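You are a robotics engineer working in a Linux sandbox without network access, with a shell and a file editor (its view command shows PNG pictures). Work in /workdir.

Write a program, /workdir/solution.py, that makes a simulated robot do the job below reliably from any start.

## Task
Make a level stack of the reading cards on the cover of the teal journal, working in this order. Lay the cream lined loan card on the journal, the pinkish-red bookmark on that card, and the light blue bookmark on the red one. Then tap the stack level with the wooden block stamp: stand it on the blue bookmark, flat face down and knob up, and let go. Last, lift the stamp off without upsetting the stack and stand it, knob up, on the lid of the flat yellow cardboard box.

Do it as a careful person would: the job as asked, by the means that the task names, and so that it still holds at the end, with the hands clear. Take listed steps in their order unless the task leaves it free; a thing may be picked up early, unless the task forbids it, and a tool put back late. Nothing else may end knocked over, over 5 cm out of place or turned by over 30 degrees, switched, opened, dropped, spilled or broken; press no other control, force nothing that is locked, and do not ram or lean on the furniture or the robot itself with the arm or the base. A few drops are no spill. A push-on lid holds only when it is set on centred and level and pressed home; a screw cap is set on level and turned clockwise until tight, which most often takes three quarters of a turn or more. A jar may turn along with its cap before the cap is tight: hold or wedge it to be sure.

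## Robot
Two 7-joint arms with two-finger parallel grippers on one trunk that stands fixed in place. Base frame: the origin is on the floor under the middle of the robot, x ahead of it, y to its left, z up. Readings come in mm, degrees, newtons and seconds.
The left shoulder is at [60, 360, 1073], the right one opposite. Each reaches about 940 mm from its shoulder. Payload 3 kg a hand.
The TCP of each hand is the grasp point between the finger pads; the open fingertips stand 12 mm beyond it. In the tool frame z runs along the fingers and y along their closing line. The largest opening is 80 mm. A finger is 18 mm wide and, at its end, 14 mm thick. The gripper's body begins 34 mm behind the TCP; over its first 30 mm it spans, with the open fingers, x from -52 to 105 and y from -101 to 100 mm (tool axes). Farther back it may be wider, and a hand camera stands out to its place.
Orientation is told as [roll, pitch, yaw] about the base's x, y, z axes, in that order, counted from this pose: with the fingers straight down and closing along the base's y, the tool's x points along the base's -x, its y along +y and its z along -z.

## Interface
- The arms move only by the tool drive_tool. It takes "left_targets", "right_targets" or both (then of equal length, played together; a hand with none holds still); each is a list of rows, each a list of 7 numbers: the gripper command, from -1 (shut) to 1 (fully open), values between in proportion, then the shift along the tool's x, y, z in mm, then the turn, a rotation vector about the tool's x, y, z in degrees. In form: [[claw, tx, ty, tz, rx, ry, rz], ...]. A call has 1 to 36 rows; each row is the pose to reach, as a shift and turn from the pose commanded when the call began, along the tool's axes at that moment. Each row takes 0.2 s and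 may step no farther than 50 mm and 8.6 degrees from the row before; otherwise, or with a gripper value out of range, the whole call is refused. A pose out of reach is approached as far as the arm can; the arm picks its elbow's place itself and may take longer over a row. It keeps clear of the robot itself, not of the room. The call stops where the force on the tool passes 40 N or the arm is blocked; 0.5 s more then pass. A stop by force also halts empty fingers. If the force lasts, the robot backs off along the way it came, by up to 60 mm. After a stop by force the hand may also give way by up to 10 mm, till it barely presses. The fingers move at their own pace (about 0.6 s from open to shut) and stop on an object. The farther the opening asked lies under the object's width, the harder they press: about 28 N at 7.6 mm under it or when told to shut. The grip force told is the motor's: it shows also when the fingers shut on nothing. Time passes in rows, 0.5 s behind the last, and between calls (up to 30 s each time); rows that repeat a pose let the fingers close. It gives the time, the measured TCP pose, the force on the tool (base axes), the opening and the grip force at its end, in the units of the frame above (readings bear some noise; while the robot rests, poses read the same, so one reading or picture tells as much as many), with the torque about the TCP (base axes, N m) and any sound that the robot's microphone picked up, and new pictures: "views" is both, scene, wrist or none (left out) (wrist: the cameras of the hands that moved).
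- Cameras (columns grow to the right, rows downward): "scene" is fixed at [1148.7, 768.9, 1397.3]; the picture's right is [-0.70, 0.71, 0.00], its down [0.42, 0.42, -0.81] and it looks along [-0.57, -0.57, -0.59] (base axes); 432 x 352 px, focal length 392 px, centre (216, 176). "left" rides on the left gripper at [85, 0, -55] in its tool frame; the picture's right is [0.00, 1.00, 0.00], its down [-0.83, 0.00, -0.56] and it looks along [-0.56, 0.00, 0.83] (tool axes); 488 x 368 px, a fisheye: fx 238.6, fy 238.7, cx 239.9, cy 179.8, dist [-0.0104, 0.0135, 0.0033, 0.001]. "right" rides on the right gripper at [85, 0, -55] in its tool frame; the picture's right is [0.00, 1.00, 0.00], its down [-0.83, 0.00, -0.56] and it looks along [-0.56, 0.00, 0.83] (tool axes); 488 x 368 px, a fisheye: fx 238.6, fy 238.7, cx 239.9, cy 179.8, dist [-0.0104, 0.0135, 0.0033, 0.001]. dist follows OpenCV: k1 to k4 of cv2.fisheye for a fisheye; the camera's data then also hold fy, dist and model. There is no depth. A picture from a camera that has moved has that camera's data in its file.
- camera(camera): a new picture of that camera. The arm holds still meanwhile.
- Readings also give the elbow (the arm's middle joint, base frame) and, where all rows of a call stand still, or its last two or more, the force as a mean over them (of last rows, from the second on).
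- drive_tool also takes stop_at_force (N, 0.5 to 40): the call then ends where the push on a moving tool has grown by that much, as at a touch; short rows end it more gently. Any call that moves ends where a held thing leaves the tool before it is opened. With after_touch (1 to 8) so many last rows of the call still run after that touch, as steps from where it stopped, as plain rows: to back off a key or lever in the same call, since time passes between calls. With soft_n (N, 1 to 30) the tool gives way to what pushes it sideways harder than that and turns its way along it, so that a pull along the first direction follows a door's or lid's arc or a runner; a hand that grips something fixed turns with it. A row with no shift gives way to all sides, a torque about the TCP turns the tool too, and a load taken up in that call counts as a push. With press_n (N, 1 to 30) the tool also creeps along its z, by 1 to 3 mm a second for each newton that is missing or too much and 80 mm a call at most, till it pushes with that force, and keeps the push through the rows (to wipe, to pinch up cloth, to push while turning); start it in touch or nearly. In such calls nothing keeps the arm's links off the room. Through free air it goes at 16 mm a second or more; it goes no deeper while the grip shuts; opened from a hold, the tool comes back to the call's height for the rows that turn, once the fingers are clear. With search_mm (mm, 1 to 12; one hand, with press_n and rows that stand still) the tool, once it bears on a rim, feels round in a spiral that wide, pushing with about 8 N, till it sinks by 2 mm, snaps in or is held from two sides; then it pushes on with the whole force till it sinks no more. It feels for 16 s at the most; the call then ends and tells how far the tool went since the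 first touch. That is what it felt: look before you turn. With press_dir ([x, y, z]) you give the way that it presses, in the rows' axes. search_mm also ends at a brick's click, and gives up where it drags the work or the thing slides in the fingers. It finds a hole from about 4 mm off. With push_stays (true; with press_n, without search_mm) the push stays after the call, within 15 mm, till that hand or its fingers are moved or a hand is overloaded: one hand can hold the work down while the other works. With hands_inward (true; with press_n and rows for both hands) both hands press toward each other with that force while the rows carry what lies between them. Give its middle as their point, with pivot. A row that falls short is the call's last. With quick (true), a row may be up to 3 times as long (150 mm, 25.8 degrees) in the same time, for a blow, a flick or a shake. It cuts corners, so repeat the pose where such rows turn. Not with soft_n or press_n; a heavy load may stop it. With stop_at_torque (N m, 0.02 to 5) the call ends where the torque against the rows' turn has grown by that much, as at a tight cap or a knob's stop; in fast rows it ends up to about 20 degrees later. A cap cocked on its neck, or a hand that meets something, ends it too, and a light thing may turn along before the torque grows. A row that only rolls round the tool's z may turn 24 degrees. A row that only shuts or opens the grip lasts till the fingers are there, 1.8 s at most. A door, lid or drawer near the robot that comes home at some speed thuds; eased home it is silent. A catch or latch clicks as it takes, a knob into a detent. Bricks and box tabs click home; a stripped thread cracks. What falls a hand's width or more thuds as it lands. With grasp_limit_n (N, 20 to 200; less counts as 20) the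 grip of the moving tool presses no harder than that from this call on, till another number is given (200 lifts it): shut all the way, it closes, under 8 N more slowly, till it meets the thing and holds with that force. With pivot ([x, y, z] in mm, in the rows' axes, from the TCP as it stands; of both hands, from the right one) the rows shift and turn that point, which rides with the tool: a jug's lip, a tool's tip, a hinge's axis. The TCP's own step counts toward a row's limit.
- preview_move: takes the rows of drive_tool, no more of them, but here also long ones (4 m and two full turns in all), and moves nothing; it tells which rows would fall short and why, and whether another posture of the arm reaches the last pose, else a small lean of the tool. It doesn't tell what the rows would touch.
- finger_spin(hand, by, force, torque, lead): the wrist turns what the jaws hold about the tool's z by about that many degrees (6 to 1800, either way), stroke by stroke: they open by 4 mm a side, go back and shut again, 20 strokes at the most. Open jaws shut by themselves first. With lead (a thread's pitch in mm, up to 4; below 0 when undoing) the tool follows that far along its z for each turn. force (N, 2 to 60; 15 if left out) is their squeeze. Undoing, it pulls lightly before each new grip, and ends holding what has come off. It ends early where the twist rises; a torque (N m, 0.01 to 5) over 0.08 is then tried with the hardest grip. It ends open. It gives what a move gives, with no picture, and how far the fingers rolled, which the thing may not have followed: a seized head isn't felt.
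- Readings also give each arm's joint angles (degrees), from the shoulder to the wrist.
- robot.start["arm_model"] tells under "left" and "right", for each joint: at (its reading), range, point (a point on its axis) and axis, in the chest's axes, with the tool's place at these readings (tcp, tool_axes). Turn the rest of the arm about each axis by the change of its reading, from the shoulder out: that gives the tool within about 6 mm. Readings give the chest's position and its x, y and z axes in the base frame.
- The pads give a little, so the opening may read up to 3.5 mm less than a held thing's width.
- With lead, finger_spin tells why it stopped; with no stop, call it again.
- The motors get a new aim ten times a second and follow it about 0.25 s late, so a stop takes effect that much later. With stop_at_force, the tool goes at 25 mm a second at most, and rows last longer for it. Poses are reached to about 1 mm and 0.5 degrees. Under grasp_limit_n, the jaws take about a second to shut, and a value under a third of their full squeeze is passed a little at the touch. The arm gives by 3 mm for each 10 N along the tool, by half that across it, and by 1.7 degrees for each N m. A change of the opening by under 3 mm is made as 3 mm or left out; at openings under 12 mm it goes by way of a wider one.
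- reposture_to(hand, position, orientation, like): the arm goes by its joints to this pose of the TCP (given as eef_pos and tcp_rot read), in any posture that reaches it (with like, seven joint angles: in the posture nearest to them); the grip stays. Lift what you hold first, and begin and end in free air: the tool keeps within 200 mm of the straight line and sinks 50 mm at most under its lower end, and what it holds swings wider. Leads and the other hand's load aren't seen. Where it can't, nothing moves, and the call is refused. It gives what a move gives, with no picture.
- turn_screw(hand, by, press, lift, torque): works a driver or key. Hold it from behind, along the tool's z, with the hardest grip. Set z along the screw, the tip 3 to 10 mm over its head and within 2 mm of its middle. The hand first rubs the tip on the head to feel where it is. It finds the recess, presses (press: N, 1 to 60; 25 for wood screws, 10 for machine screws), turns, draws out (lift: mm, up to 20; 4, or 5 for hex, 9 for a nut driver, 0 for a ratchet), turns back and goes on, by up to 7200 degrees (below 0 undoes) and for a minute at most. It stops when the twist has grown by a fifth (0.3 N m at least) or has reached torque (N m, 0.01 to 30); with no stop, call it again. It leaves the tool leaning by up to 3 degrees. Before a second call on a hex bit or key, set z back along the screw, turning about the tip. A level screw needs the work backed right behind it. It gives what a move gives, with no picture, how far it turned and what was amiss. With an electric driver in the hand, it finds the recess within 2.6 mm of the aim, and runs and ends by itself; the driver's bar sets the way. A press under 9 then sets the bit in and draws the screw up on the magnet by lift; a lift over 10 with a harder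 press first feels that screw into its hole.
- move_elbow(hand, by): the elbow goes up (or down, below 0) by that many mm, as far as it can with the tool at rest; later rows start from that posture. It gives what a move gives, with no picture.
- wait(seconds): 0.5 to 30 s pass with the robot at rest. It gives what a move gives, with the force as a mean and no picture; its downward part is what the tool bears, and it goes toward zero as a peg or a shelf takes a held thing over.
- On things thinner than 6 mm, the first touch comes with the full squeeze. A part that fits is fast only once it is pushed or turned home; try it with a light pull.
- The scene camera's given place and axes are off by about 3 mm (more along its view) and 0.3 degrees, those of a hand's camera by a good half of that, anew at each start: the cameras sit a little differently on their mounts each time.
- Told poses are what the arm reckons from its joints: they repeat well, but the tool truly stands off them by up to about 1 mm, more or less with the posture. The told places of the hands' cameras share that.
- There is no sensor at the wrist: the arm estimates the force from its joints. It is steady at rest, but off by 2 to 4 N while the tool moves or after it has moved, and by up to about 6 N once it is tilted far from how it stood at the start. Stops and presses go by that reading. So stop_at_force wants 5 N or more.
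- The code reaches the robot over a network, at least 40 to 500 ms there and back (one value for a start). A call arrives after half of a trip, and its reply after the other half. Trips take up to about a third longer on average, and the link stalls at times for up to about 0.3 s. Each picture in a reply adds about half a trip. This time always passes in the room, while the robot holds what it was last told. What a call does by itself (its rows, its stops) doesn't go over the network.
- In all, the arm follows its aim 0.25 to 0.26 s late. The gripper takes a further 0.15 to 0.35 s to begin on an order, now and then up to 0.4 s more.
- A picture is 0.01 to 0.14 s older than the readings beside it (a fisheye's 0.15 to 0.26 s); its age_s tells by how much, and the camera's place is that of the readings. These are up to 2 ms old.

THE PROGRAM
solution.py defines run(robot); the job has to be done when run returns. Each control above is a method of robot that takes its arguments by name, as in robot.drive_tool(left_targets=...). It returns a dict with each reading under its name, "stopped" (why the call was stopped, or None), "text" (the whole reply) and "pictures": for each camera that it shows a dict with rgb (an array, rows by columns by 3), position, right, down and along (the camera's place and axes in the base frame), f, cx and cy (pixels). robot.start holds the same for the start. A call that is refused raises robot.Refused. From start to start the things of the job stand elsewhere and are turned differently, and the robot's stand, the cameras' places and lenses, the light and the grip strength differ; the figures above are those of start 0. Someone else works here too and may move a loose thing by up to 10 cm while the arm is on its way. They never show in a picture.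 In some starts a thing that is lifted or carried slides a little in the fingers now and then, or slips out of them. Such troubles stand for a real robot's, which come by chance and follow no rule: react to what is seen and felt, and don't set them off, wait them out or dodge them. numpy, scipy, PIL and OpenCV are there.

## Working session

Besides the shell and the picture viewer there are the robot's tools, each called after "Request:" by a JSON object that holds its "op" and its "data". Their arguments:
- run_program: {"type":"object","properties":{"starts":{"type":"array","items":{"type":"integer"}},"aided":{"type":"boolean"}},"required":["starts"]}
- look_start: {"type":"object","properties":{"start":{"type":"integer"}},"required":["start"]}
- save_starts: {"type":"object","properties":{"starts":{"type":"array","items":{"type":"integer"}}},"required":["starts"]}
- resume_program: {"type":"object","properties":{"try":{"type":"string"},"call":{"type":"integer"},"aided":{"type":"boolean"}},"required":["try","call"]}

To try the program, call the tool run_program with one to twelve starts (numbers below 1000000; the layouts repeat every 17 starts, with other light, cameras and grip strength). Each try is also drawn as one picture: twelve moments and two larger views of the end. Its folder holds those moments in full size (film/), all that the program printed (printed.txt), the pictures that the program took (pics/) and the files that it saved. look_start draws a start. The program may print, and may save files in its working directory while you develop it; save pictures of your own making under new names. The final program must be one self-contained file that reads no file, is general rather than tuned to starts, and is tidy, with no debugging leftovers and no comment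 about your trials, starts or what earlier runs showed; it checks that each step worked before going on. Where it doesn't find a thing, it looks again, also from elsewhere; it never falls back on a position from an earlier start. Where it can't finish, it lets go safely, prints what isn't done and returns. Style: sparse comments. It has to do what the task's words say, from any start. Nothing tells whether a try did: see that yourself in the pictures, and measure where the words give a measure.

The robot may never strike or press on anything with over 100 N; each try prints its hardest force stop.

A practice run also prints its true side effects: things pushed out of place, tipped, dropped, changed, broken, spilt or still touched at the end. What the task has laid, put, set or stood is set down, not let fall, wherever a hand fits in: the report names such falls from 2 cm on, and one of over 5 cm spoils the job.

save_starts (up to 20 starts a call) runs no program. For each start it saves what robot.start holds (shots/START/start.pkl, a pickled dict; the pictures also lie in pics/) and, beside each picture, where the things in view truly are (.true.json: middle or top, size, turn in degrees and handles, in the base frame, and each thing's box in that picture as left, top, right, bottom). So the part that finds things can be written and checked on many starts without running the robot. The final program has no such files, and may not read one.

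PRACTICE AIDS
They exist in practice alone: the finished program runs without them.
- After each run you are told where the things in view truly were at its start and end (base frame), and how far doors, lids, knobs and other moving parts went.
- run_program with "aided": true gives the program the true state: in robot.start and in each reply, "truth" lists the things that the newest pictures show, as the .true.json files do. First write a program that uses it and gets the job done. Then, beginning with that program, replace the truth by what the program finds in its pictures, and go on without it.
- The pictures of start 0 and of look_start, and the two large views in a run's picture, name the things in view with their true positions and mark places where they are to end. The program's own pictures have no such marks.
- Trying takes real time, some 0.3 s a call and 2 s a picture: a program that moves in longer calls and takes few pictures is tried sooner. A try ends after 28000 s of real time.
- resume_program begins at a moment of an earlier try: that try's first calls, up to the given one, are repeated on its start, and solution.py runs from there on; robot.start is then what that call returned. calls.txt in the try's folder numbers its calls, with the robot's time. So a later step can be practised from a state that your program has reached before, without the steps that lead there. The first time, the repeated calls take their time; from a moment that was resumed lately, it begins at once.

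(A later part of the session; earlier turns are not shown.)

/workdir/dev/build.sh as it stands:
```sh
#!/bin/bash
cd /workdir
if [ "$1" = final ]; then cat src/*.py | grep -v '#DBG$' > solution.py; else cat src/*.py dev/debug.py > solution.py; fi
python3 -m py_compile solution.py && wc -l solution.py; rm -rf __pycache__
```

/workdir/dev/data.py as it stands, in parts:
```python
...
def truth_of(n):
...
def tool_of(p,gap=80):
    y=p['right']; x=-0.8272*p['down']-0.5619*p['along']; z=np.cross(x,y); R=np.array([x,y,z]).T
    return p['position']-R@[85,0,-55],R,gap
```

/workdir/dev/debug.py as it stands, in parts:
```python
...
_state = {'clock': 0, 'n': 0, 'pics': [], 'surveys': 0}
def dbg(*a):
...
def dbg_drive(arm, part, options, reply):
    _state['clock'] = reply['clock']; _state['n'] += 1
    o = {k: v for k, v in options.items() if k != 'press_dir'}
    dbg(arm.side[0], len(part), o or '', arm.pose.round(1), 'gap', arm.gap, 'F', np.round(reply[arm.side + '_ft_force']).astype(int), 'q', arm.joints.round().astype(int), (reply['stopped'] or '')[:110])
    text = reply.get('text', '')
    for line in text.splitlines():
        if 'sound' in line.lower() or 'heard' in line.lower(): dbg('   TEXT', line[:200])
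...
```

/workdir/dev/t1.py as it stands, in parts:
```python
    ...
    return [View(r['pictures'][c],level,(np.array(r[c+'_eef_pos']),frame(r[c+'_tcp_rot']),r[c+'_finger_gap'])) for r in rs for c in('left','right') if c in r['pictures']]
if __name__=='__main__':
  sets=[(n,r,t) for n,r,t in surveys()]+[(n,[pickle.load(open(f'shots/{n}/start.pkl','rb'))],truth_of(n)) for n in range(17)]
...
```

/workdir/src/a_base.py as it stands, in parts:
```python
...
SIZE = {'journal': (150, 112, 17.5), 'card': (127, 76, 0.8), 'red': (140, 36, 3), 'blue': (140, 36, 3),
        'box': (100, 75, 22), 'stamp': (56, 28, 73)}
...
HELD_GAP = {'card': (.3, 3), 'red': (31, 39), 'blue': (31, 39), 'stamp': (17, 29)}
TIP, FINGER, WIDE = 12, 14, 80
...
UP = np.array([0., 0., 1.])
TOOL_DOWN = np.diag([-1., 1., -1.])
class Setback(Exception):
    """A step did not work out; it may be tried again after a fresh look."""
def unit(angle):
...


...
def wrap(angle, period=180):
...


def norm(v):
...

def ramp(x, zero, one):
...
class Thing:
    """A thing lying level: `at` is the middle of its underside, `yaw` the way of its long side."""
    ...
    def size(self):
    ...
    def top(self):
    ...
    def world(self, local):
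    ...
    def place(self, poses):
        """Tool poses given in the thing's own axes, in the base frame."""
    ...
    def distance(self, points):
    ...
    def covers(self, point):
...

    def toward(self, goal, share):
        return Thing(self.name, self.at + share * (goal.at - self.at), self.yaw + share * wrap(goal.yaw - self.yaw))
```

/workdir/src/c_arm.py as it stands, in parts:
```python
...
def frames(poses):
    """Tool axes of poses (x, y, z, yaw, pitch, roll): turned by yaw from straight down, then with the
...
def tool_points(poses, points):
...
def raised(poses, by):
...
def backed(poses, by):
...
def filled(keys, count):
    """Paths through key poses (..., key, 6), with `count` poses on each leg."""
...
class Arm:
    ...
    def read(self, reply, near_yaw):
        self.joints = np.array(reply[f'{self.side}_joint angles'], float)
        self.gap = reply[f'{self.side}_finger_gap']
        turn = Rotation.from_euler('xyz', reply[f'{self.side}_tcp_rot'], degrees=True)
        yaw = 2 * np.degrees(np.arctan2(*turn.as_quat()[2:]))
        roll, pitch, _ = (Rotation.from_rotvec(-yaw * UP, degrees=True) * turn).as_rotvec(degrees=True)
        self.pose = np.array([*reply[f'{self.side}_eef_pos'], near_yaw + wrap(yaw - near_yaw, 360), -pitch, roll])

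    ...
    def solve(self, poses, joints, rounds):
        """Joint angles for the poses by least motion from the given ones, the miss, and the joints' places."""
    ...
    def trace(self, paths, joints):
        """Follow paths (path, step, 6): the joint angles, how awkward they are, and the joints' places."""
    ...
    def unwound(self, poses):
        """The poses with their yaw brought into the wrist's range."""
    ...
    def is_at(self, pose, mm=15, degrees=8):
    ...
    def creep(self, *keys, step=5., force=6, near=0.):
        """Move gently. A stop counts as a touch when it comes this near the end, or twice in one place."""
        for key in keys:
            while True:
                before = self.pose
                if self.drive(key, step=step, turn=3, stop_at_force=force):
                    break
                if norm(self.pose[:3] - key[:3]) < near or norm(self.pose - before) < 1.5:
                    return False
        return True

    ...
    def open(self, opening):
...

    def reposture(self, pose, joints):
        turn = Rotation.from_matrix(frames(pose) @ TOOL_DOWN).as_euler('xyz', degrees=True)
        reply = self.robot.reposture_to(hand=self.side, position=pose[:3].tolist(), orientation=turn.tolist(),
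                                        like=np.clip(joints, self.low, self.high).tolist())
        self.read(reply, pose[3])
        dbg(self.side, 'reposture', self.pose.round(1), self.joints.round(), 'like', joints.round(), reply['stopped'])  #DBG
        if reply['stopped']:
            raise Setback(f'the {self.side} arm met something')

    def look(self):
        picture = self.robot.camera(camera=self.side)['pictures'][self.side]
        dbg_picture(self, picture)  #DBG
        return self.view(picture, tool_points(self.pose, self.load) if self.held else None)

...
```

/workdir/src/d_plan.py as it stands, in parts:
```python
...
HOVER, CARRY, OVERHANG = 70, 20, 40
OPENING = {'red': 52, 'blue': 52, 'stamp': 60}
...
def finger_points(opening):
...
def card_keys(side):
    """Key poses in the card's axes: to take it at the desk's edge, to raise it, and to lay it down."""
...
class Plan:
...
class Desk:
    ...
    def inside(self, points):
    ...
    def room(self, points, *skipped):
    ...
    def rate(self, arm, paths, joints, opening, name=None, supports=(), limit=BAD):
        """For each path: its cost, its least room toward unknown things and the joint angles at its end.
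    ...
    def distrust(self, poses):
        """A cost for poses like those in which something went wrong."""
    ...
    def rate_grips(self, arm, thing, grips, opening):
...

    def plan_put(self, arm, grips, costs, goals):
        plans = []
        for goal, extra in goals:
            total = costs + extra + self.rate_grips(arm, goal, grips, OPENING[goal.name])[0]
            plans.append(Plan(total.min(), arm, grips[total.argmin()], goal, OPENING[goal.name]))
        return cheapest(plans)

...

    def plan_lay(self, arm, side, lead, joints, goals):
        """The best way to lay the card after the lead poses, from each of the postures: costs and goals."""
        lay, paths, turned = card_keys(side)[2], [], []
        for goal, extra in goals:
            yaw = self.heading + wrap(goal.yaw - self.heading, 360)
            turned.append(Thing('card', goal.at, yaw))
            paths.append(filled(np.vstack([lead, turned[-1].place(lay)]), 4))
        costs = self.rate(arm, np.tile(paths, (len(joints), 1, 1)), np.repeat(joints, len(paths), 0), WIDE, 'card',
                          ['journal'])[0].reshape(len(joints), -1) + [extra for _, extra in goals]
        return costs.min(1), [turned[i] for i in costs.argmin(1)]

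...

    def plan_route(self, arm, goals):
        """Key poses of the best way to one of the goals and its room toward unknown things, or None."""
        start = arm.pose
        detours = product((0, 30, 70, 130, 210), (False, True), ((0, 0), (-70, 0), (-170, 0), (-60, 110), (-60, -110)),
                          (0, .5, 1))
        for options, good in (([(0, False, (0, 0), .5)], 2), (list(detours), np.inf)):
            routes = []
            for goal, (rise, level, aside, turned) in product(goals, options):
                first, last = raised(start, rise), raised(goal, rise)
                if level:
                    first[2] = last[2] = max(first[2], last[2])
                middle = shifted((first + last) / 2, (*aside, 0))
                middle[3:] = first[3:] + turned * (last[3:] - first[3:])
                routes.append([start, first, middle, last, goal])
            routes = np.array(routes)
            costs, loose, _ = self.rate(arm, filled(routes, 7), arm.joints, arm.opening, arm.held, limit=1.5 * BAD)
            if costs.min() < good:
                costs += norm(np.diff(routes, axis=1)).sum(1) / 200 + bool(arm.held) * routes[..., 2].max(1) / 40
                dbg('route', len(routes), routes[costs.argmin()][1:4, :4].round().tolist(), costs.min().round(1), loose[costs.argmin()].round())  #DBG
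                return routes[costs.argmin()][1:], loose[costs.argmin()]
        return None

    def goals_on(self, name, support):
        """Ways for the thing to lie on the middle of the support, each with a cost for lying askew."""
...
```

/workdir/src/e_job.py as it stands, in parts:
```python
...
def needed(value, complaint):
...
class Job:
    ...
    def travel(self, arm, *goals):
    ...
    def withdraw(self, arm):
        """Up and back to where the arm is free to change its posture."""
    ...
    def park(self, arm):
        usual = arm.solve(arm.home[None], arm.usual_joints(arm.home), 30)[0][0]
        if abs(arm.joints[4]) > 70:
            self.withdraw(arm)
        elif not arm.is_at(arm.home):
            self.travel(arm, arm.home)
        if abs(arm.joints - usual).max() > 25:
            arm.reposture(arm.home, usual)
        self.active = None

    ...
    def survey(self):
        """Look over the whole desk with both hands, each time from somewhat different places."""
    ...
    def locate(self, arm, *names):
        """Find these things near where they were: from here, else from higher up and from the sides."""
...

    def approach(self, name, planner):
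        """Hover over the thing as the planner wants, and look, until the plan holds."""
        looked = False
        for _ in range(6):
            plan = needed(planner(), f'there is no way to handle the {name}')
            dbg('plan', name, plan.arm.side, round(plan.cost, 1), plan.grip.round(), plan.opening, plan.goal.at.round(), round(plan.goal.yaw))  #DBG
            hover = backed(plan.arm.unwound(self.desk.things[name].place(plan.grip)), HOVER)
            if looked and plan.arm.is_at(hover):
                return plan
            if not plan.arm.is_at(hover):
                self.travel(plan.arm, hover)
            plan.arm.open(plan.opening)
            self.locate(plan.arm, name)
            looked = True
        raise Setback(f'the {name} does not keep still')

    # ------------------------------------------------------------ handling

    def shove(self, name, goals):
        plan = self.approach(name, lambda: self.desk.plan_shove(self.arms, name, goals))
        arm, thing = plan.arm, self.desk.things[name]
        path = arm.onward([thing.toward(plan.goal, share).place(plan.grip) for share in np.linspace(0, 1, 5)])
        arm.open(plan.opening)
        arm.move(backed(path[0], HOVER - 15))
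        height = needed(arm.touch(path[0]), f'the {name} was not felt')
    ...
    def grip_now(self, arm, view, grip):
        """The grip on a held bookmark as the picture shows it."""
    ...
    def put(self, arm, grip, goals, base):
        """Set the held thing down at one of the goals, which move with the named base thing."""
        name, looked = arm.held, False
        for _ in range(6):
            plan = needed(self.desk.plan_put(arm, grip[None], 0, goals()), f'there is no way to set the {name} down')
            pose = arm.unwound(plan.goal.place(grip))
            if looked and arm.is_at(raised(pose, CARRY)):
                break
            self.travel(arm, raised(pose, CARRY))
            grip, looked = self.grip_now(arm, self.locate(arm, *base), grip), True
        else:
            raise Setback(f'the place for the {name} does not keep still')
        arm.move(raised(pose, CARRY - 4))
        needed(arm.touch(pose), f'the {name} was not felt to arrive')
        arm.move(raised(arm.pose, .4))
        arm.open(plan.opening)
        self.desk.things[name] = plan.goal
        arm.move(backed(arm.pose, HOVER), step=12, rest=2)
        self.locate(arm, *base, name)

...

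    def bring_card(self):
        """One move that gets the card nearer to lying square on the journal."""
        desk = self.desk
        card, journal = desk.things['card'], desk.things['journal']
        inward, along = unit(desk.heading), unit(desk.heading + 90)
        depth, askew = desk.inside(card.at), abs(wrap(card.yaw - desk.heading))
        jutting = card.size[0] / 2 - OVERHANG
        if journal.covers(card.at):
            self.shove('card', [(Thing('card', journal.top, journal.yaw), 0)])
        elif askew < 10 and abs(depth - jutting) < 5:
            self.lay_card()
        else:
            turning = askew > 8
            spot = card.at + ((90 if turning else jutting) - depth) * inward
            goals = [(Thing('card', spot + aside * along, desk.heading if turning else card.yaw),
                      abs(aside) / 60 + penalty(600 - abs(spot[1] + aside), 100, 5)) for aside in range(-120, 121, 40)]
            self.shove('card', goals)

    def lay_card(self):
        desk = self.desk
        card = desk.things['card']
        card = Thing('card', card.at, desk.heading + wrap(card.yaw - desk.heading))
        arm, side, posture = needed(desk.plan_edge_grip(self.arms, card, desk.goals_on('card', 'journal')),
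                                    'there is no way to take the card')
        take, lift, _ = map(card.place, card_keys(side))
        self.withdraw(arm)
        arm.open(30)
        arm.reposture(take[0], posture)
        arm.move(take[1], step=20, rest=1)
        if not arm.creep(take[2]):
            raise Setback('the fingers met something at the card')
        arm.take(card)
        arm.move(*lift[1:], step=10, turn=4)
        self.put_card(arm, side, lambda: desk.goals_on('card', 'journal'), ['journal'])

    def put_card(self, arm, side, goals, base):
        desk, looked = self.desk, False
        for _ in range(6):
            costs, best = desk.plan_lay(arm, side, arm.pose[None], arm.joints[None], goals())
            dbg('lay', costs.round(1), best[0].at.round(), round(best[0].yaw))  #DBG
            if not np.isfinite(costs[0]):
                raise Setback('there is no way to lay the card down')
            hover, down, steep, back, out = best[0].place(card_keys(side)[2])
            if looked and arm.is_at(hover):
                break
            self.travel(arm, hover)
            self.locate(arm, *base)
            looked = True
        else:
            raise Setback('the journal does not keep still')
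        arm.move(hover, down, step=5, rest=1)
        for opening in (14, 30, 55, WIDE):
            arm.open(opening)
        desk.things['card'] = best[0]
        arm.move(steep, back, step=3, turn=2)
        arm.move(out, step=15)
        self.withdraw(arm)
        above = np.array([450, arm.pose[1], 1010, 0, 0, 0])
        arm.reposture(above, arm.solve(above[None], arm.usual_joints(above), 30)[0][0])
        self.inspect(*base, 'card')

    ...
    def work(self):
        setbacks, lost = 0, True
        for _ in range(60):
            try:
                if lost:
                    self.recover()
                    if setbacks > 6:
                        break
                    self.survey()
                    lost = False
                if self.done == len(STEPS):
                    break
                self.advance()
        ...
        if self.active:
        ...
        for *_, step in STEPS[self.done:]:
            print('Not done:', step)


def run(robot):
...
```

```bash
cd /workdir && cat > dev/mock.py <<'E'
"""Kinematic stand-in for the robot: python3 dev/mock.py LAYOUT... [-v] [-j seed]"""
import sys, pickle, glob, time, io, contextlib, traceback, os
sys.path.insert(0, '/workdir/dev')
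from data import truth_of
MOCK = True
for f in sorted(glob.glob('/workdir/src/*.py')) + ['/workdir/dev/debug.py']: exec(compile(open(f).read(), f, 'exec'))
real_edge, RealClutter = find_edge, Clutter
rng = np.random.default_rng(0)

def stored_views(n):
    fs = [f for f in glob.glob('/workdir/runs/*/views1.pkl') if int(f.split('start')[1].split('/')[0]) % 17 == n]
    def tool_of(p):
        y=p['right']; x=-0.8272*p['down']-0.5619*p['along']; z=np.cross(x,y); R=np.array([x,y,z]).T
        return p['position']-R@[85,0,-55],R,80
    if fs: pics = pickle.load(open(sorted(fs)[-1], 'rb'))
    elif n < 9:
        rs = pickle.load(open(f'/workdir/runs/006_start{17+n}/survey.pkl', 'rb'))
        pics = [r['pictures'][c] for r in rs for c in ('left', 'right')] + [rs[0]['pictures']['scene']]
    else:
        s = pickle.load(open(f'/workdir/shots/{n}/start.pkl', 'rb'))['pictures']; pics = [s['left'], s['right']] * 2 + [s['scene']]
    return [View(p, tool_of(p)) for p in pics[:-1]] + [View(pics[-1])]

class Mock:
    class Refused(Exception): pass
    def __init__(s, n, jitter=None):
        s.start = pickle.load(open(f'/workdir/shots/{n}/start.pkl', 'rb'))
        s.things = {k: Thing(k, np.array([*v[0], 760.]), float(v[1])) for k, v in truth_of(n).items()}
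        s.views = stored_views(n); s.edge = real_edge(s.views[:-1], 760.)
        s.clutter = RealClutter(s.views, 760., s.edge, s.things.values())
        s.clock, s.held, s.pics, s.worst = 0, None, 0, 99
        if jitter is not None:
            r = np.random.default_rng(jitter + 100 * n)
            for t in s.things.values():
                for _ in range(200):
                    new = Thing(t.name, t.at + r.uniform(0, 100) * unit(r.uniform(0, 360)), r.uniform(0, 180))
                    rim = new.world(new.rim(8)[0] + UP)
                    if min(o.distance(rim).min() for o in s.things.values() if o is not t) > 8 and s.clutter.distance(rim).min() > 5 and ((rim - s.edge[0]) @ unit(s.edge[1])).min() > 0:
                        t.at, t.yaw = new.at, new.yaw; break
        s.arms = {k: Arm(s, k) for k in ('left', 'right')}
    def reply(s, stopped=None):
        r = {'stopped': stopped, 'clock': s.clock}
        for k, a in s.arms.items():
            r.update({k + '_eef_pos': a.pose[:3].tolist(), k + '_tcp_rot': Rotation.from_matrix(frames(a.pose) @ TOOL_DOWN).as_euler('xyz', degrees=True).tolist(),
                      k + '_joint angles': a.joints.tolist(), k + '_finger_gap': a.gap, k + '_ft_force': [0, 0, 0]})
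        return r
    def floor(s, p, skip):
        return max([760.] + [t.top[2] for t in s.things.values() if t.name not in skip and t.name != 'stamp' and t.covers(p)])
    def drive_tool(s, stop_at_force=None, press_n=None, press_dir=None, **kw):
        (key, rows), = kw.items(); a = s.arms[key.split('_')[0]]; rows = np.array(rows)
        d = np.diff(np.vstack([np.zeros(7), rows]), axis=0)
        if len(rows) > 36 or norm(d[:, 1:4]).max() > 50 or norm(d[:, 4:]).max() > 8.6 or abs(rows[:, 0]).max() > 1: raise s.Refused('rows')
        F, p0, stopped = frames(a.pose), a.pose.copy(), None
        for row in rows:
            R = F @ Rotation.from_rotvec(row[4:], degrees=True).as_matrix(); old = a.pose
            a.read({a.side + '_joint angles': a.joints, a.side + '_finger_gap': a.gap, a.side + '_eef_pos': p0[:3] + F @ row[1:4], a.side + '_tcp_rot': Rotation.from_matrix(R @ TOOL_DOWN).as_euler('xyz', degrees=True)}, a.pose[3])
            q, miss, _ = a.solve(a.pose[None], a.joints, 12); a.joints = q[0]; s.clock += .2
            s.worst = min(s.worst, np.minimum(q - a.low, a.high - q).min())
            if miss[0] > 8: a.pose = old; stopped = 'out of reach'; break
            if s.held and s.held[0] is a:
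                t = s.things[s.held[1]]; t.at = tool_points(a.pose, s.held[2][None])[0]; t.yaw = a.pose[3] + s.held[3]
            if stop_at_force:
                if s.held and s.held[0] is a and s.held[1] != 'card': depth = s.floor(t.at, [t.name]) - t.at[2]
                else: depth = max((s.floor(p, []) - p[2]) for p in tool_points(a.pose, finger_points(a.gap)) if (p - s.edge[0]) @ unit(s.edge[1]) > 0 or p[2] > 780) if abs(a.pose[5]) < 40 else -1
                if depth > 0:
                    a.pose = raised(a.pose, depth); stopped = 'touch'
                    if s.held: t.at = t.at + depth * UP
                    break
        if press_n:
            under = [t for t in s.things.values() if t.size[2] < 5 and t.covers(tool_points(p0, np.array([[0, 0, 12.]]))[0])]
            t = max(under, key=lambda t: t.at[2]); turn = (a.pose[3] - p0[3]) * (.85 if a.gap > 70 else 0)
            c0, c1 = (tool_points(p, np.array([[0, 0, 12.]]))[0] for p in (p0, a.pose))
            t.at = (c1 + Rotation.from_rotvec(turn * UP, degrees=True).apply(t.at - c0)) * (1, 1, 0) + t.at[2] * UP; t.yaw += turn
        want = (rows[-1, 0] + 1) * 40; s.clock += .7
        if s.held and s.held[0] is a:
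            if want > 5:
                t = s.things[s.held[1]]
                if t.name == 'card': t.at = t.at - 6 * unit(a.pose[3] - np.sign(-a.pose[5]) * 90)
                t.at[2] = s.floor(t.at, [t.name]); s.held = None; a.gap = want
        else:
            if want == 0 and a.gap > 0:
                near = [t for t in s.things.values() if t.name in HELD_GAP and t.distance(a.pose[:3]) < 13]
                if near:
                    t = max(near, key=lambda t: t.at[2]); s.held = a, t.name, (t.at - a.pose[:3]) @ frames(a.pose), t.yaw - a.pose[3]
                    want = {'card': .9, 'stamp': 24.4}.get(t.name, 35)
            a.gap = want
        return s.reply(stopped)
    def reposture_to(s, hand, position, orientation, like):
        a = s.arms[hand]
        a.read({hand + '_joint angles': like, hand + '_finger_gap': a.gap, hand + '_eef_pos': position, hand + '_tcp_rot': orientation}, 0)
        q, miss, _ = a.solve(a.pose[None], a.joints, 30); a.joints = q[0]; s.clock += 4
        if miss[0] > 2: raise s.Refused('reposture')
        return s.reply()
    def camera(s, camera):
        s.pics += 1
        return {'pictures': s.start['pictures']}

def seen(name, window):
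    t = robot.things[name]
    if window[0] < t.at[0] < window[1] and window[2] < t.at[1] < window[3]:
        return Thing(name, t.at + (*rng.normal(0, .8, 2), 0), (t.yaw + rng.normal(0, .5)) % 180)
class View(View):
    def __init__(self, picture, tool=None, load=None):
        if building: super().__init__(picture, tool, load)
        self.picture = picture
find_flat = lambda views, name, window, level: seen(name, window)
find_stamp = lambda views, window, level: seen('stamp', window)
desk_level = lambda views: 763.
find_edge = lambda views, level: (robot.edge[0] * (1, 1, 0) + level * UP, robot.edge[1])
Clutter = lambda *a: robot.clutter
if __name__ == '__main__':
    args = sys.argv[1:]; jitter = None
    if '-j' in args: i = args.index('-j'); jitter = int(args[i + 1]); del args[i:i + 2]
    os.makedirs('/workdir/dev/mock', exist_ok=True)
    for n in [int(a) for a in args if a.isdigit()]:
        building = True; robot = Mock(n, jitter); building = False
        out, t0 = io.StringIO(), time.time(); _state.update(n=0, clock=0)
        with contextlib.redirect_stdout(out):
            try: run(robot)
            except Exception: print('CRASH', traceback.format_exc())
        text = out.getvalue(); open(f'/workdir/dev/mock/{n}.txt', 'w').write(text)
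        plans = []
        for l in text.splitlines():
            w = l.split()
            if len(w) > 5 and w[2] == 'plan' and (not plans or plans[-1][:2] != w[3:5] or moved): plans.append(w[3:6]); moved = False
            if 'stop_at_force' in l: moved = True
        print(n, f'calls {_state["n"]} pics {robot.pics} sim {robot.clock:.0f}s cpu {time.time() - t0:.0f}s margin {robot.worst:.0f} |', ' '.join(f'{p[0][:2]}{p[1][0].upper()}{float(p[2]):.0f}' for p in plans),
              '|', [l.split('] ', 1)[1][:40] for l in text.splitlines() if '] lay' in l][-1:], *[l for l in text.splitlines() if l.startswith(('Setback', 'Not done'))][:4])
        if 'CRASH' in text: print(text[text.index('CRASH'):][-900:])
E
export OMP_NUM_THREADS=1 OPENBLAS_NUM_THREADS=1; python3 dev/mock.py 0
```

```text
[0 0s] edge 0.6349543183482167 (array([563.48388669,   0.33546013, 760.        ]), np.float64(5.5))
0 calls 142 pics 30 sim 241s cpu 19s margin 6 | caL1 caL0 caL1 reL2 blL9 stL6 stL6 | ['lay [0.1] [675. 190. 777.] -46']
```

```bash
cd /workdir && export OMP_NUM_THREADS=1 OPENBLAS_NUM_THREADS=1; (python3 dev/mock.py 1 2 3 4 5 6 7 8 > /tmp/a.txt 2>&1 &  python3 dev/mock.py 9 10 11 12 13 14 15 16 > /tmp/b.txt 2>&1; wait); cat /tmp/a.txt /tmp/b.txt | grep -v '\] edge' | cut -c1-330; grep -h '\] edge' /tmp/a.txt /tmp/b.txt | awk '{printf "%.2f ", $4}'
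```

```text
1 calls 147 pics 30 sim 261s cpu 20s margin 14 | caL1 caL0 caL1 reL2 blL2 stL4 stR8 | ['lay [0.] [599.  62. 777.] -65']
2 calls 139 pics 30 sim 242s cpu 20s margin 16 | caL1 caL1 reR2 blR2 stR3 stR5 | ['lay [1.2] [582.  38. 777.] -77']
3 calls 162 pics 67 sim 191s cpu 8s margin 19 | caL1 caL1 | [] Setback: there is no way to take the card Setback: there is no way to take the card Setback: there is no way to take the card Setback: there is no way to take the card
4 calls 139 pics 29 sim 253s cpu 13s margin 5 | caL1 caL1 reL15 blL7 stL2 stR8 | ['lay [0.] [645. 172. 777.] -93']
5 calls 136 pics 28 sim 244s cpu 14s margin 5 | caL1 caL1 reL2 blL3 stL3 stR9 | ['lay [0.] [577. 190. 777.] -84']
6 calls 162 pics 67 sim 191s cpu 8s margin 2 | caL1 caL1 | [] Setback: there is no way to take the card Setback: there is no way to take the card Setback: there is no way to take the card Setback: there is no way to take the card
7 calls 187 pics 44 sim 319s cpu 17s margin 5 | caL1 caL1 caL1 caL0 reL2 blL6 stL2 stR8 | ['lay [6.] [631. 194. 777.] 22'] Setback: there is no way to take the card
8 calls 162 pics 67 sim 190s cpu 8s margin 3 | caL1 caL1 | [] Setback: there is no way to take the card Setback: there is no way to take the card Setback: there is no way to take the card Setback: there is no way to take the card
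9 calls 163 pics 67 sim 199s cpu 11s margin 4 | caL1 caL1 | [] Setback: there is no way to take the card Setback: there is no way to take the card Setback: there is no way to take the card Setback: there is no way to take the card
10 calls 162 pics 32 sim 311s cpu 21s margin 11 | caL1 caL0 caL1 caR1 reR3 blR3 stL8 stR7 | ['lay [3.5] [615. 174. 777.] 29']
11 calls 161 pics 34 sim 276s cpu 18s margin 6 | caL1 caL0 caL1 caL1 caL0 reL2 blL3 stL2 stL7 | ['lay [6.] [646. 248. 777.] -44']
12 calls 156 pics 32 sim 281s cpu 15s margin 5 | caL8 caL1 caL1 caL0 reL3 blR10 stL8 stL6 | ['lay [4.6] [695. 105. 777.] -48']
13 calls 139 pics 31 sim 240s cpu 18s margin 0 | caL1 caL1 reL2 blL8 stL1 stL4 | ['lay [0.] [614. 195. 777.] -82']
14 calls 167 pics 34 sim 295s cpu 16s margin 2 | caL6 caL0 caL1 caL0 caL0 reL21 reL21 blL17 stL5 stL4 | ['lay [6.] [652. 280. 777.] -74']
15 calls 172 pics 69 sim 212s cpu 10s margin 19 | caL1 caL0 caL1 | [] Setback: there is no way to take the card Setback: there is no way to take the card Setback: there is no way to take the card Setback: there is no way to take the card
16 calls 163 pics 67 sim 201s cpu 9s margin 19 | caL2 caL1 | [] Setback: there is no way to take the card Setback: there is no way to take the card Setback: there is no way to take the card Setback: there is no way to take the card
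0.70 0.51 0.61 0.77 0.75 0.74 0.60 0.78 0.68 0.54 0.90 0.81 0.91 0.68 0.69 0.57 
```

```bash
cd /workdir && export OMP_NUM_THREADS=1 OPENBLAS_NUM_THREADS=1; cat > dev/k2.py <<'E'
import sys; sys.argv=['x']
exec(open('/workdir/dev/mock.py').read().replace("__name__ == '__main__'","False"))
building=True; robot=Mock(8); building=False
arm=Arm(robot,'left'); r=np.random.default_rng(0)
N=600; seeds=r.uniform(arm.low,arm.high,(N,7)); seeds[:,0]=r.uniform(-90,90,N);seeds[:,1]=r.uniform(-30,80,N);seeds[:,2]=r.uniform(-80,80,N)
for ex in (490,540):
 for y in (100,200,300,400,500,600):
  card=Thing('card',np.array([ex+23,y,760.]),0.)
  for side in(-1,1):
    take,lift,lay=map(card.place,card_keys(side))
    q,m,_=arm.solve(np.tile(take[-1],(N,1)),seeds,40); q=q[m<1]
    out=f'{ex} {y} {side:2d}'
    for sg in (1,-1):
        qq=q[q[:,4]*sg>0]
        if not len(qq): out+=' none'; continue
        J,S,_=arm.trace(np.tile(filled(take[::-1],5),(len(qq),1,1)),qq)
        J2,S2,_=arm.trace(np.tile(filled(lift,4),(len(qq),1,1)),qq)
        c=np.maximum(S.max(1),S2.max(1)); i=c.argmin()
        out+=f' | {S[i,0]:.1f} in {S[i].max():.1f} up {S2[i].max():.1f} {qq[i].round().astype(int).tolist()}'
    print(out)
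E
python3 dev/k2.py | tail -24
```

```text
490 100 -1 | 10.2 in 93.0 up 63.2 [-27, 82, 44, 145, 164, 119, 37] | 0.0 in 0.0 up 0.0 [68, 46, -11, 139, -121, 85, 98]
490 100  1 | 10.2 in 93.0 up 63.2 [-27, 82, 44, 145, 164, 119, -143] | 0.0 in 0.0 up 0.0 [71, 47, -14, 139, -120, 84, -81]
490 200 -1 | 10.0 in 97.4 up 54.7 [-32, 68, 35, 153, 164, 117, 49] | 0.0 in 3.2 up 0.4 [35, 45, 5, 151, -141, 104, 97]
490 200  1 | 10.0 in 92.8 up 54.7 [-32, 68, 35, 153, 164, 117, -131] | 0.0 in 3.2 up 0.4 [32, 45, 6, 151, -142, 105, -84]
490 300 -1 | 1.3 in 104.6 up 53.7 [-86, 86, 35, 152, 124, 78, 27] | 10.0 in 10.0 up 33.7 [11, 46, 5, 158, -164, 114, 93]
490 300  1 | 7.9 in 97.8 up 53.7 [-100, 97, 35, 151, 118, 64, -161] | 10.1 in 10.1 up 33.6 [11, 46, 5, 158, -164, 114, -87]
490 400 -1 | 10.0 in 35.5 up 38.3 [-15, 46, 0, 158, 164, 114, 83] | 47.0 in 74.6 up 72.0 [-142, -55, 157, 158, -155, 110, 119]
490 400  1 | 10.0 in 35.5 up 38.4 [-15, 46, 0, 158, 164, 114, -97] | 35.4 in 92.1 up 72.9 [-126, -62, 152, 156, -143, 103, -50]
490 500 -1 | 6.6 in 6.6 up 6.6 [-5, 49, -20, 154, 160, 115, 97] | 10.1 in 102.1 up 53.7 [59, 84, -36, 152, -138, 101, -209]
490 500  1 | 0.0 in 4.2 up 1.4 [-37, 45, -1, 152, 141, 104, -100] | 10.1 in 101.3 up 53.7 [32, 65, -33, 154, -164, 116, -52]
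490 600 -1 | 0.8 in 11.9 up 4.6 [-123, 81, 52, 137, 98, 36, 64] | 10.2 in 91.6 up 61.1 [38, 88, -42, 146, -152, 114, -209]
490 600  1 | 0.0 in 0.3 up 0.0 [-74, 47, 17, 141, 120, 83, -102] | 10.1 in 91.6 up 61.1 [28, 79, -42, 147, -164, 119, -39]
540 100 -1 | 10.4 in 98.7 up 68.9 [-30, 82, 46, 139, 164, 111, 36] | 0.0 in 0.0 up 0.0 [67, 48, -17, 134, -125, 80, 98]
540 100  1 | 10.4 in 98.7 up 68.9 [-30, 82, 46, 139, 164, 111, -144] | 0.0 in 0.0 up 0.0 [26, 48, 16, 137, -143, 100, -98]
540 200 -1 | 10.1 in 94.7 up 62.6 [-35, 68, 39, 147, 164, 108, 48] | 0.1 in 0.4 up 1.2 [47, 45, -9, 144, -140, 93, 101]
540 200  1 | 10.1 in 92.1 up 62.6 [-35, 68, 39, 147, 164, 108, -132] | 0.0 in 0.4 up 1.2 [48, 45, -10, 144, -139, 92, -79]
540 300 -1 | 35.1 in 95.5 up 76.5 [135, -59, -149, 151, 155, 102, 55] | 10.1 in 32.6 up 35.3 [15, 45, 0, 152, -164, 105, 94]
540 300  1 | 44.7 in 88.1 up 76.3 [147, -54, -153, 152, 164, 105, -116] | 10.1 in 32.5 up 35.2 [15, 45, 0, 152, -164, 105, -86]
540 400 -1 | 10.1 in 37.1 up 39.8 [-19, 45, 5, 152, 164, 105, 82] | 44.1 in 75.5 up 79.0 [-140, -55, 153, 151, -158, 103, 119]
540 400  1 | 10.1 in 37.2 up 39.9 [-19, 45, 5, 152, 164, 105, -98] | 39.9 in 77.2 up 76.8 [-141, -54, 153, 151, -159, 103, -62]
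540 500 -1 | 0.0 in 22.6 up 9.8 [-87, 62, 38, 142, 124, 69, 59] | 10.2 in 94.9 up 61.9 [60, 85, -42, 146, -142, 94, -209]
540 500  1 | 0.0 in 0.8 up 2.7 [-42, 45, 7, 146, 143, 96, -101] | 10.1 in 94.6 up 61.9 [36, 65, -37, 148, -164, 107, -51]
540 600 -1 | 0.4 in 8.7 up 2.7 [-106, 72, 48, 133, 110, 49, 65] | 10.4 in 97.5 up 67.3 [40, 88, -46, 140, -154, 106, -209]
540 600  1 | 0.0 in 0.0 up 0.0 [-26, 47, -14, 139, 144, 100, -84] | 10.3 in 97.5 up 67.3 [31, 79, -45, 141, -164, 110, -39]
```

```bash
cd /workdir && python3 - <<'E'
p='/workdir/src/d_plan.py'
s=open(p).read()
a=s.index("    def plan_lay("); b=s.index("    def plan_route(")
s=s[:a]+'''    def plan_lay(self, arm, leads, joints, goals):
        """For each run of lead poses and its first posture: the cost of laying the card after it, and where."""
        places = [Thing('card', goal.at, self.heading + wrap(goal.yaw - self.heading, 360)) for goal, _ in goals]
        lay = card_keys(arm.mirror)[2]
        paths = filled([np.vstack([lead, place.place(lay)]) for lead, place in product(leads, places)], 4)
        costs = self.rate(arm, paths, np.repeat(joints, len(places), 0), WIDE, 'card', ['journal'])[0]
        costs = costs.reshape(len(leads), -1) + [extra for _, extra in goals]
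        return costs.min(1), [places[i] for i in costs.argmin(1)]

    def plan_edge_grips(self, arms, cards, goals, count=12):
        """Ways to take the card where it juts over the edge and lay it. Their grip is the posture to come in with."""
        plans = []
        for arm in arms:
            take, lift, _ = card_keys(arm.mirror)
            tries = [(card, extra, (0, 45, elbow, 148, wrist, 100, -90))
                     for card, extra in cards for elbow in (-25, -5, 15) for wrist in (-140, 140)]
            paths = filled([card.place(take[::-1]) for card, _, _ in tries], 5)
            joints = arm.solve(paths[:, 0], np.array([seed for *_, seed in tries], float), 40)[0]
            costs, _, entries = self.rate(arm, paths, joints, 30, 'card')
            costs += self.distrust(paths[:, 0])
            order = np.argsort(costs + [extra for _, extra, _ in tries])
            few = [i for sign in (-1, 1) for i in order[np.isfinite(costs[order]) & (joints[order, 4] * sign > 0)][:count]]
            if few:
                costs[few] += self.plan_lay(arm, [tries[i][0].place(lift) for i in few], joints[few], goals)[0]
                plans += [Plan(costs[i] + tries[i][1], arm, entries[i], tries[i][0], 30) for i in few]
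        return sorted((plan for plan in plans if np.isfinite(plan.cost)), key=lambda plan: plan.cost)

    def jutting(self, at, yaw):
        """The card moved square to the edge until it juts out by OVERHANG."""
        depth = (SIZE['card'][0] / 2 - OVERHANG) * np.cos(np.radians(yaw - self.heading))
        return Thing('card', at + (depth - self.inside(at)) * unit(self.heading), yaw)

'''+s[b:]
open(p,'w').write(s)
p='/workdir/src/e_job.py'
s=open(p).read()
a=s.index("    def bring_card("); b=s.index("        self.withdraw(arm)\n        arm.open(30)")
s=s[:a]+'''    def bring_card(self):
        """One move that gets the card nearer to lying square on the journal."""
        desk = self.desk
        card, journal = desk.things['card'], desk.things['journal']
        if journal.covers(card.at):
            self.shove('card', [(Thing('card', journal.top, journal.yaw), 0)])
            return
        card = Thing('card', card.at, desk.heading + wrap(card.yaw - desk.heading))
        slants = [card.yaw] if abs(card.yaw - desk.heading) < 35 else []
        ready = [(card, -2)] if slants and norm(desk.jutting(card.at, card.yaw).at - card.at) < 5 else []
        places = [(desk.jutting(card.at + aside * unit(desk.heading + 90), yaw),
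                   abs(aside) / 80 + abs(yaw - desk.heading) / 30 + 2 * (yaw != card.yaw))
                  for aside in range(-280, 281, 40) for yaw in slants + [desk.heading + a for a in (-28, -14, 0, 14, 28)]]
        places = [(place, cost) for place, cost in places if desk.room(place.world(place.rim(20)[0]), 'card').min() > 15]
        plans = desk.plan_edge_grips(self.arms, ready + places, desk.goals_on('card', 'journal'))
        dbg('edge grips', [(round(p.cost, 1), p.goal.at[1].round(), round(p.goal.yaw)) for p in plans[:4]], plans and plans[0].grip.round())  #DBG
        if plans and plans[0].goal is card:
            self.lay_card(plans[0].arm, card, plans[0].grip)
            return
        # Turning takes the fingers wide apart, and so has to be done further in.
        goals = {id(plan.goal): (Thing('card', plan.goal.at + (plan.goal.yaw != card.yaw) * 65 * unit(desk.heading),
                                       plan.goal.yaw), plan.cost - plans[0].cost) for plan in plans[::-1]}
        self.shove('card', sorted(goals.values(), key=lambda goal: goal[1])[:6])

    def lay_card(self, arm, card, posture):
        take, lift, _ = map(card.place, card_keys(arm.mirror))
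'''+s[b:]
s=s.replace("self.put_card(arm, side, lambda: desk.goals_on('card', 'journal'), ['journal'])","self.put_card(arm, lambda: self.desk.goals_on('card', 'journal'), ['journal'])")
s=s.replace("def put_card(self, arm, side, goals, base):","def put_card(self, arm, goals, base):")
s=s.replace("desk.plan_lay(arm, side, arm.pose[None], arm.joints[None], goals())","desk.plan_lay(arm, [arm.pose], [arm.joints], goals())")
s=s.replace("best[0].place(card_keys(side)[2])","best[0].place(card_keys(arm.mirror)[2])")
open(p,'w').write(s)
E
cat > dev/all.sh <<'E'
#!/bin/bash
cd /workdir; export OMP_NUM_THREADS=1 OPENBLAS_NUM_THREADS=1
python3 dev/mock.py 0 1 2 3 4 5 6 7 8 "$@" > /tmp/a.txt 2>&1 &
python3 dev/mock.py 9 10 11 12 13 14 15 16 "$@" > /tmp/b.txt 2>&1; wait
cat /tmp/a.txt /tmp/b.txt | grep -v '\] edge' | cut -c1-260
E
chmod +x dev/all.sh; dev/all.sh
```

```text
0 calls 139 pics 30 sim 231s cpu 17s margin 11 | caL1 caL1 reL2 blL9 stL6 stL6 | ['lay [0.] [675. 190. 777.] -46']
1 calls 138 pics 28 sim 246s cpu 16s margin 15 | caL1 caL1 reL2 blL2 stL4 stR8 | ['lay [0.] [597.  62. 777.] -65']
2 calls 152 pics 33 sim 260s cpu 21s margin 19 | caL1 caL1 caL1 reR2 blR2 stR3 stR5 | ['lay [2.6] [585.  38. 777.] -78']
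3 calls 129 pics 27 sim 229s cpu 12s margin 16 | caL1 reL2 blL5 stL4 stR6 | ['lay [0.] [679. -44. 777.] -97']
4 calls 174 pics 43 sim 301s cpu 20s margin 19 | caL1 caL1 reL13 blL7 stL2 stR8 | ['lay [0.] [645. 171. 777.] -93'] Setback: the stamp does not keep still
5 calls 136 pics 28 sim 243s cpu 15s margin 15 | caL1 caL1 reL2 blL3 stL3 stR9 | ['lay [0.] [576. 190. 777.] -84']
6 calls 139 pics 28 sim 258s cpu 14s margin 17 | caL1 caL1 reL3 blL3 stL9 stR9 | ['lay [0.1] [784.  87. 777.] 1']
7 calls 144 pics 31 sim 251s cpu 17s margin 17 | caL1 caL1 reL2 blL5 stL2 stR8 | ['lay [0.] [629. 193. 777.] -98']
8 calls 146 pics 32 sim 260s cpu 17s margin 19 | caL1 caL1 reL2 blL7 stL2 stR8 | ['lay [0.3] [661. 180. 777.] 3']
9 calls 147 pics 32 sim 254s cpu 18s margin 15 | caL1 caL1 reL4 blL8 stL3 stR6 | ['lay [0.] [692. -29. 777.] -116']
10 calls 152 pics 30 sim 274s cpu 18s margin 14 | caL1 caL0 caL1 reL3 blR8 stL8 stR7 | ['lay [0.] [617. 172. 777.] -122']
11 calls 144 pics 30 sim 250s cpu 18s margin 19 | caL2 caL0 caL2 reL2 blL3 stL2 stL7 | ['lay [0.2] [644. 251. 777.] 16']
12 calls 140 pics 28 sim 258s cpu 15s margin 10 | caL8 caL1 reL2 blR10 stL8 stL6 | ['lay [0.3] [693. 105. 777.] -17']
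13 calls 141 pics 31 sim 244s cpu 20s margin 10 | caL1 caL2 reL2 blL8 stL1 stL4 | ['lay [0.] [614. 194. 777.] -81']
14 calls 182 pics 35 sim 319s cpu 23s margin 18 | caL7 caL6 caL0 caL1 caL0 reL22 reL21 reL22 blL3 blL3 stL5 stL4 | ['lay [6.] [651. 278. 777.] -75']
15 calls 174 pics 33 sim 332s cpu 22s margin 18 | caL1 caL0 caL1 caL1 reL2 blL8 stL3 stR27 | ['lay [0.3] [646. 194. 777.] 0']
16 calls 142 pics 28 sim 265s cpu 14s margin 14 | caL2 caL1 reL3 blL3 stR20 stR6 | ['lay [1.8] [653. 241. 777.] -143']
```

```bash
cd /workdir && python3 - <<'E'
p='/workdir/src/e_job.py'
s=open(p).read()
a=s.index("    def approach("); b=s.index("    # ------------------------------------------------------------ handling")
s=s[:a]+'''    def approach(self, name, planner):
        """Hover over the thing as the planner wants, and look, until it is where the plan took it to be."""
        for looks in range(5):
            plan, before = needed(planner(), f'there is no way to handle the {name}'), self.desk.things[name]
            dbg('plan', name, plan.arm.side, round(plan.cost, 1), plan.grip.round(), plan.opening, plan.goal.at.round(), round(plan.goal.yaw))  #DBG
            hover = backed(plan.arm.unwound(before.place(plan.grip)), HOVER)
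            if not plan.arm.is_at(hover):
                self.travel(plan.arm, hover)
            elif looks:
                return plan
            plan.arm.open(plan.opening)
            self.locate(plan.arm, name)
            if self.desk.things[name].agrees(before, 3 + 2 * looks):
                return plan
        raise Setback(f'the {name} does not keep still')

'''+s[b:]
s=s.replace('''        name, looked = arm.held, False
        for _ in range(6):
            plan = needed(self.desk.plan_put(arm, grip[None], 0, goals()), f'there is no way to set the {name} down')
            pose = arm.unwound(plan.goal.place(grip))
            if looked and arm.is_at(raised(pose, CARRY)):
                break
            self.travel(arm, raised(pose, CARRY))
            grip, looked = self.grip_now(arm, self.locate(arm, *base), grip), True
''','''        name = arm.held
        for looks in range(6):
            plan = needed(self.desk.plan_put(arm, grip[None], 0, goals(), 2 * looks),
                          f'there is no way to set the {name} down')
            pose = arm.unwound(plan.goal.place(grip))
            if looks and arm.is_at(raised(pose, CARRY)):
                break
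            self.travel(arm, raised(pose, CARRY))
            grip = self.grip_now(arm, self.locate(arm, *base), grip)
''')
s=s.replace("        desk, looked = self.desk, False\n        for _ in range(6):\n            costs, best = desk.plan_lay(arm, [arm.pose], [arm.joints], goals())",
"        desk = self.desk\n        for looks in range(6):\n            costs, best = desk.plan_lay(arm, [arm.pose], [arm.joints], goals(), 2 * looks)")
s=s.replace("            if looked and arm.is_at(hover):\n                break\n            self.travel(arm, hover)\n            self.locate(arm, *base)\n            looked = True\n","            if looks and arm.is_at(hover):\n                break\n            self.travel(arm, hover)\n            self.locate(arm, *base)\n")
open(p,'w').write(s)
p='/workdir/src/d_plan.py'
s=open(p).read()
s=s.replace('''    def plan_put(self, arm, grips, costs, goals):
        plans = []
        for goal, extra in goals:
            total = costs + extra + self.rate_grips(arm, goal, grips, OPENING[goal.name])[0]
''','''    def plan_put(self, arm, grips, costs, goals, inertia=0):
        plans = []
        for goal, extra in goals:
            total, poses = self.rate_grips(arm, goal, grips, OPENING[goal.name])
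            total += costs + extra + inertia * ramp(norm(poses - arm.pose), 25, 40)
''')
s=s.replace("def plan_lay(self, arm, leads, joints, goals):","def plan_lay(self, arm, leads, joints, goals, inertia=0):")
s=s.replace('''        costs = costs.reshape(len(leads), -1) + [extra for _, extra in goals]
''','''        costs += inertia * (abs(paths[:, -1, 3] - paths[:, 0, 3]) > 15)
        costs = costs.reshape(len(leads), -1) + [extra for _, extra in goals]
''')
open(p,'w').write(s)
p='/workdir/src/a_base.py'
s=open(p).read()
s=s.replace('''    def toward(self''','''    def agrees(self, other, tolerance):
        return max(norm(self.at - other.at), abs(wrap(self.yaw - other.yaw))) < tolerance

    def toward(self''')
open(p,'w').write(s)
E
OMP_NUM_THREADS=1 python3 dev/mock.py 4 9 | grep -v '\] edge'; dev/build.sh
```

```text
4 calls 139 pics 28 sim 259s cpu 11s margin 19 | caL1 caL1 reL14 blL7 stL2 stR8 | ['lay [0.] [647. 173. 777.] -93']
9 calls 141 pics 28 sim 260s cpu 12s margin 15 | caL1 caL1 reL4 blR8 stL7 stR6 | ['lay [0.] [691. -31. 777.] -116']
1281 solution.py
```

Request:
{"op": "run_program", "data": {"starts": [26]}}

```text
start 26: the program ran to its end; ended at 450 s after 233 calls; force stops 0; side effects: none; picture: runs/007_start26/film.png
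truly, at the start (base frame, mm): loan card middle [711.0, 399.0, 760.0], turned 50.0 degrees; hand-bound journal middle [691.0, -30.0, 769.0], turned 154.0 degrees; wooden bookmark middle [579.0, -28.0, 761.0], turned 84.0 degrees; wooden bookmark middle [622.0, -214.0, 761.0], turned -148.0 degrees; rubber stamp middle [738.0, 307.0, 796.0], turned 178.0 degrees; book plate box middle [626.0, -469.0, 771.0], turned 14.0 degrees; tag embosser lever middle [894.0, -282.0, 979.0], turned to -0.0 degrees (shut 0.0, open 70.0); badge middle [835.0, -150.0, 763.0], turned -92.0 degrees; tag embosser ram middle [910.0, -283.0, 824.0], slid to -0.0 (shut -1.0, open 30.0); leather tag middle [846.0, -375.0, 762.0], turned -92.0 degrees; badge press lever middle [937.0, -33.0, 1064.0], turned to -0.0 degrees (shut 0.0, open 70.0); badge middle [902.0, -152.0, 763.0], turned -83.0 degrees; press-on nail set middle [838.0, 220.0, 771.0], turned -92.0 degrees; badge press ram middle [959.0, -34.0, 853.0], slid to -0.0 (shut -1.0, open 34.0)
truly, at the end (base frame, mm): loan card middle [666.0, -17.0, 778.0], turned -116.0 degrees; hand-bound journal middle [691.0, -30.0, 769.0], turned 154.0 degrees; wooden bookmark middle [579.0, -28.0, 761.0], turned 84.0 degrees; wooden bookmark middle [622.0, -214.0, 761.0], turned -148.0 degrees; rubber stamp middle [738.0, 307.0, 796.0], turned 178.0 degrees; book plate box middle [626.0, -469.0, 771.0], turned 14.0 degrees
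truly, parts that move: tag embosser lever turns from 0 (shut) to 70 (open) degrees: -0 at the start, -0 to -0 on the way, -0 at the end; tag embosser ram slides from -1 (shut) to 30 (open) mm: -0 at the start, -0 to -0 on the way, -0 at the end; badge press lever turns from 0 (shut) to 70 (open) degrees: -0 at the start, -0 to -0 on the way, -0 at the end; badge press ram slides from -1 (shut) to 34 (open) mm: -0 at the start, -0 to -0 on the way, -0 at the end; nail lamp 60 second button slides from 0 (shut) to 3 (open) mm: -0 at the start, -0 to -0 on the way, -0 at the end; nail lamp 30 second button slides from 0 (shut) to 3 (open) mm: -0 at the start, -0 to -0 on the way, -0 at the end; badge press die slide slides from 0 (shut) to 65 (open) mm: 0 at the start, 0 to 0 on the way, 0 at the end; book press hand wheel turns from 0 (shut) to 1080 (open) degrees: 0 at the start, 0 to 0 on the way, 0 at the end
p 80.0 F [-2  0  0] q [-138  -19  104  111   20   66  -42] 
[210 416s] picture right
[211 418s] r 6  [ 399.8 -449.5 1049.5   -0.3    0.2   -0.2] gap 80.0 F [ 0 -1  0] q [-67 -51  48 152  37  71 -46] 
[212 418s] flat box 0.87 0.74 [ 626.7 -469.6  759.9] 14.5
[212 418s] flat journal 0.72 0.9 [690.3 -27.4 759.9] 64.3
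[212 418s] flat red 0.87 0.99 [578.8 -28.2 759.9] 84.9
[212 418s] flat blue 0.84 0.98 [ 622.6 -214.9  759.9] 32.1
[212 418s] stamp [((0.63), [735.0, 309.0]), ((0.47), [969.0, -385.0]), ((0.46), [992.0, -463.0])]
Setback: not found: card
[213 429s] l 8  [ 519.4  198.6 1090.1   -0.3   -0.3   -0.2] gap 80.0 F [-3  2  1] q [-59 -36  68 126  35  73  -8] 
[214 429s] picture left
[215 431s] l 6  [ 689.9  140.7 1050.3   -0.2    0.3    0.2] gap 80.0 F [-1  0  1] q [-110  -42  112   90   39   76   -3] 
[216 431s] picture left
[217 434s] l 6  [ 688.9  340.  1049.     0.1   -0.4   -0.2] gap 80.0 F [-1 -2  0] q [-119  -37  107  100   37   73  -21] 
[218 434s] picture left
[219 436s] l 6  [ 640.1  540.4 1050.6   -0.    -0.1    0.1] gap 80.0 F [-1 -1  1] q [-133  -33  104  105   34   70  -39] 
[220 436s] picture left
[221 438s] l 6  [ 399.5  448.9 1049.3    0.1    0.4   -0.1] gap 80.0 F [-1  0  1] q [-69 -53  49 152  39  73 -48] 
[222 441s] r 8  [ 520.2 -199.  1089.     0.1   -0.2   -0.1] gap 80.0 F [-1  0  0] q [-67 -48  70 125  45  80 -15] 
[223 441s] picture right
[224 443s] r 6  [ 690.2 -140.4 1049.4    0.1   -0.2   -0.1] gap 80.0 F [0 2 1] q [-107  -50  102   88   50   82   -8] 
[225 443s] picture right
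[226 445s] r 6  [ 689.2 -340.2 1049.7    0.1   -0.1   -0. ] gap 80.0 F [ 0  0 -1] q [-116  -46   99   99   46   78  -26] 
[227 445s] picture right
[228 447s] r 6  [ 639.  -539.9 1049.5   -0.2    0.1    0.4] gap 80.0 F [ 0 -2 -2] q [-130  -42   97  105   44   75  -45] 
[229 447s] picture right
[230 450s] r 6  [ 400.6 -449.6 1048.4   -0.2    0.5   -0.1] gap 80.0 F [ 0 -1 -1] q [-76 -59  54 151  45  78 -53] 
[231 450s] flat box 0.9 0.85 [ 626.2 -468.8  759.9] 14.2
[231 450s] flat journal 0.75 0.79 [689.8 -27.8 759.9] 64.4
[231 450s] flat red 0.88 0.98 [579.  -28.3 759.9] 84.9
[231 450s] flat blue 0.85 0.97 [ 622.6 -214.6  759.9] 32.1
[231 450s] stamp [((0.57), [736.0, 308.0]), ((0.51), [993.0, -449.0]), ((0.5), [1024.0, -312.0])]
Setback: not found: card
Not done: lay the loan card on the journal
Not done: lay the red bookmark on the card
Not done: lay the blue bookmark on the red one
Not done: tap the stack with the stamp
Not done: stand the stamp on the box
```

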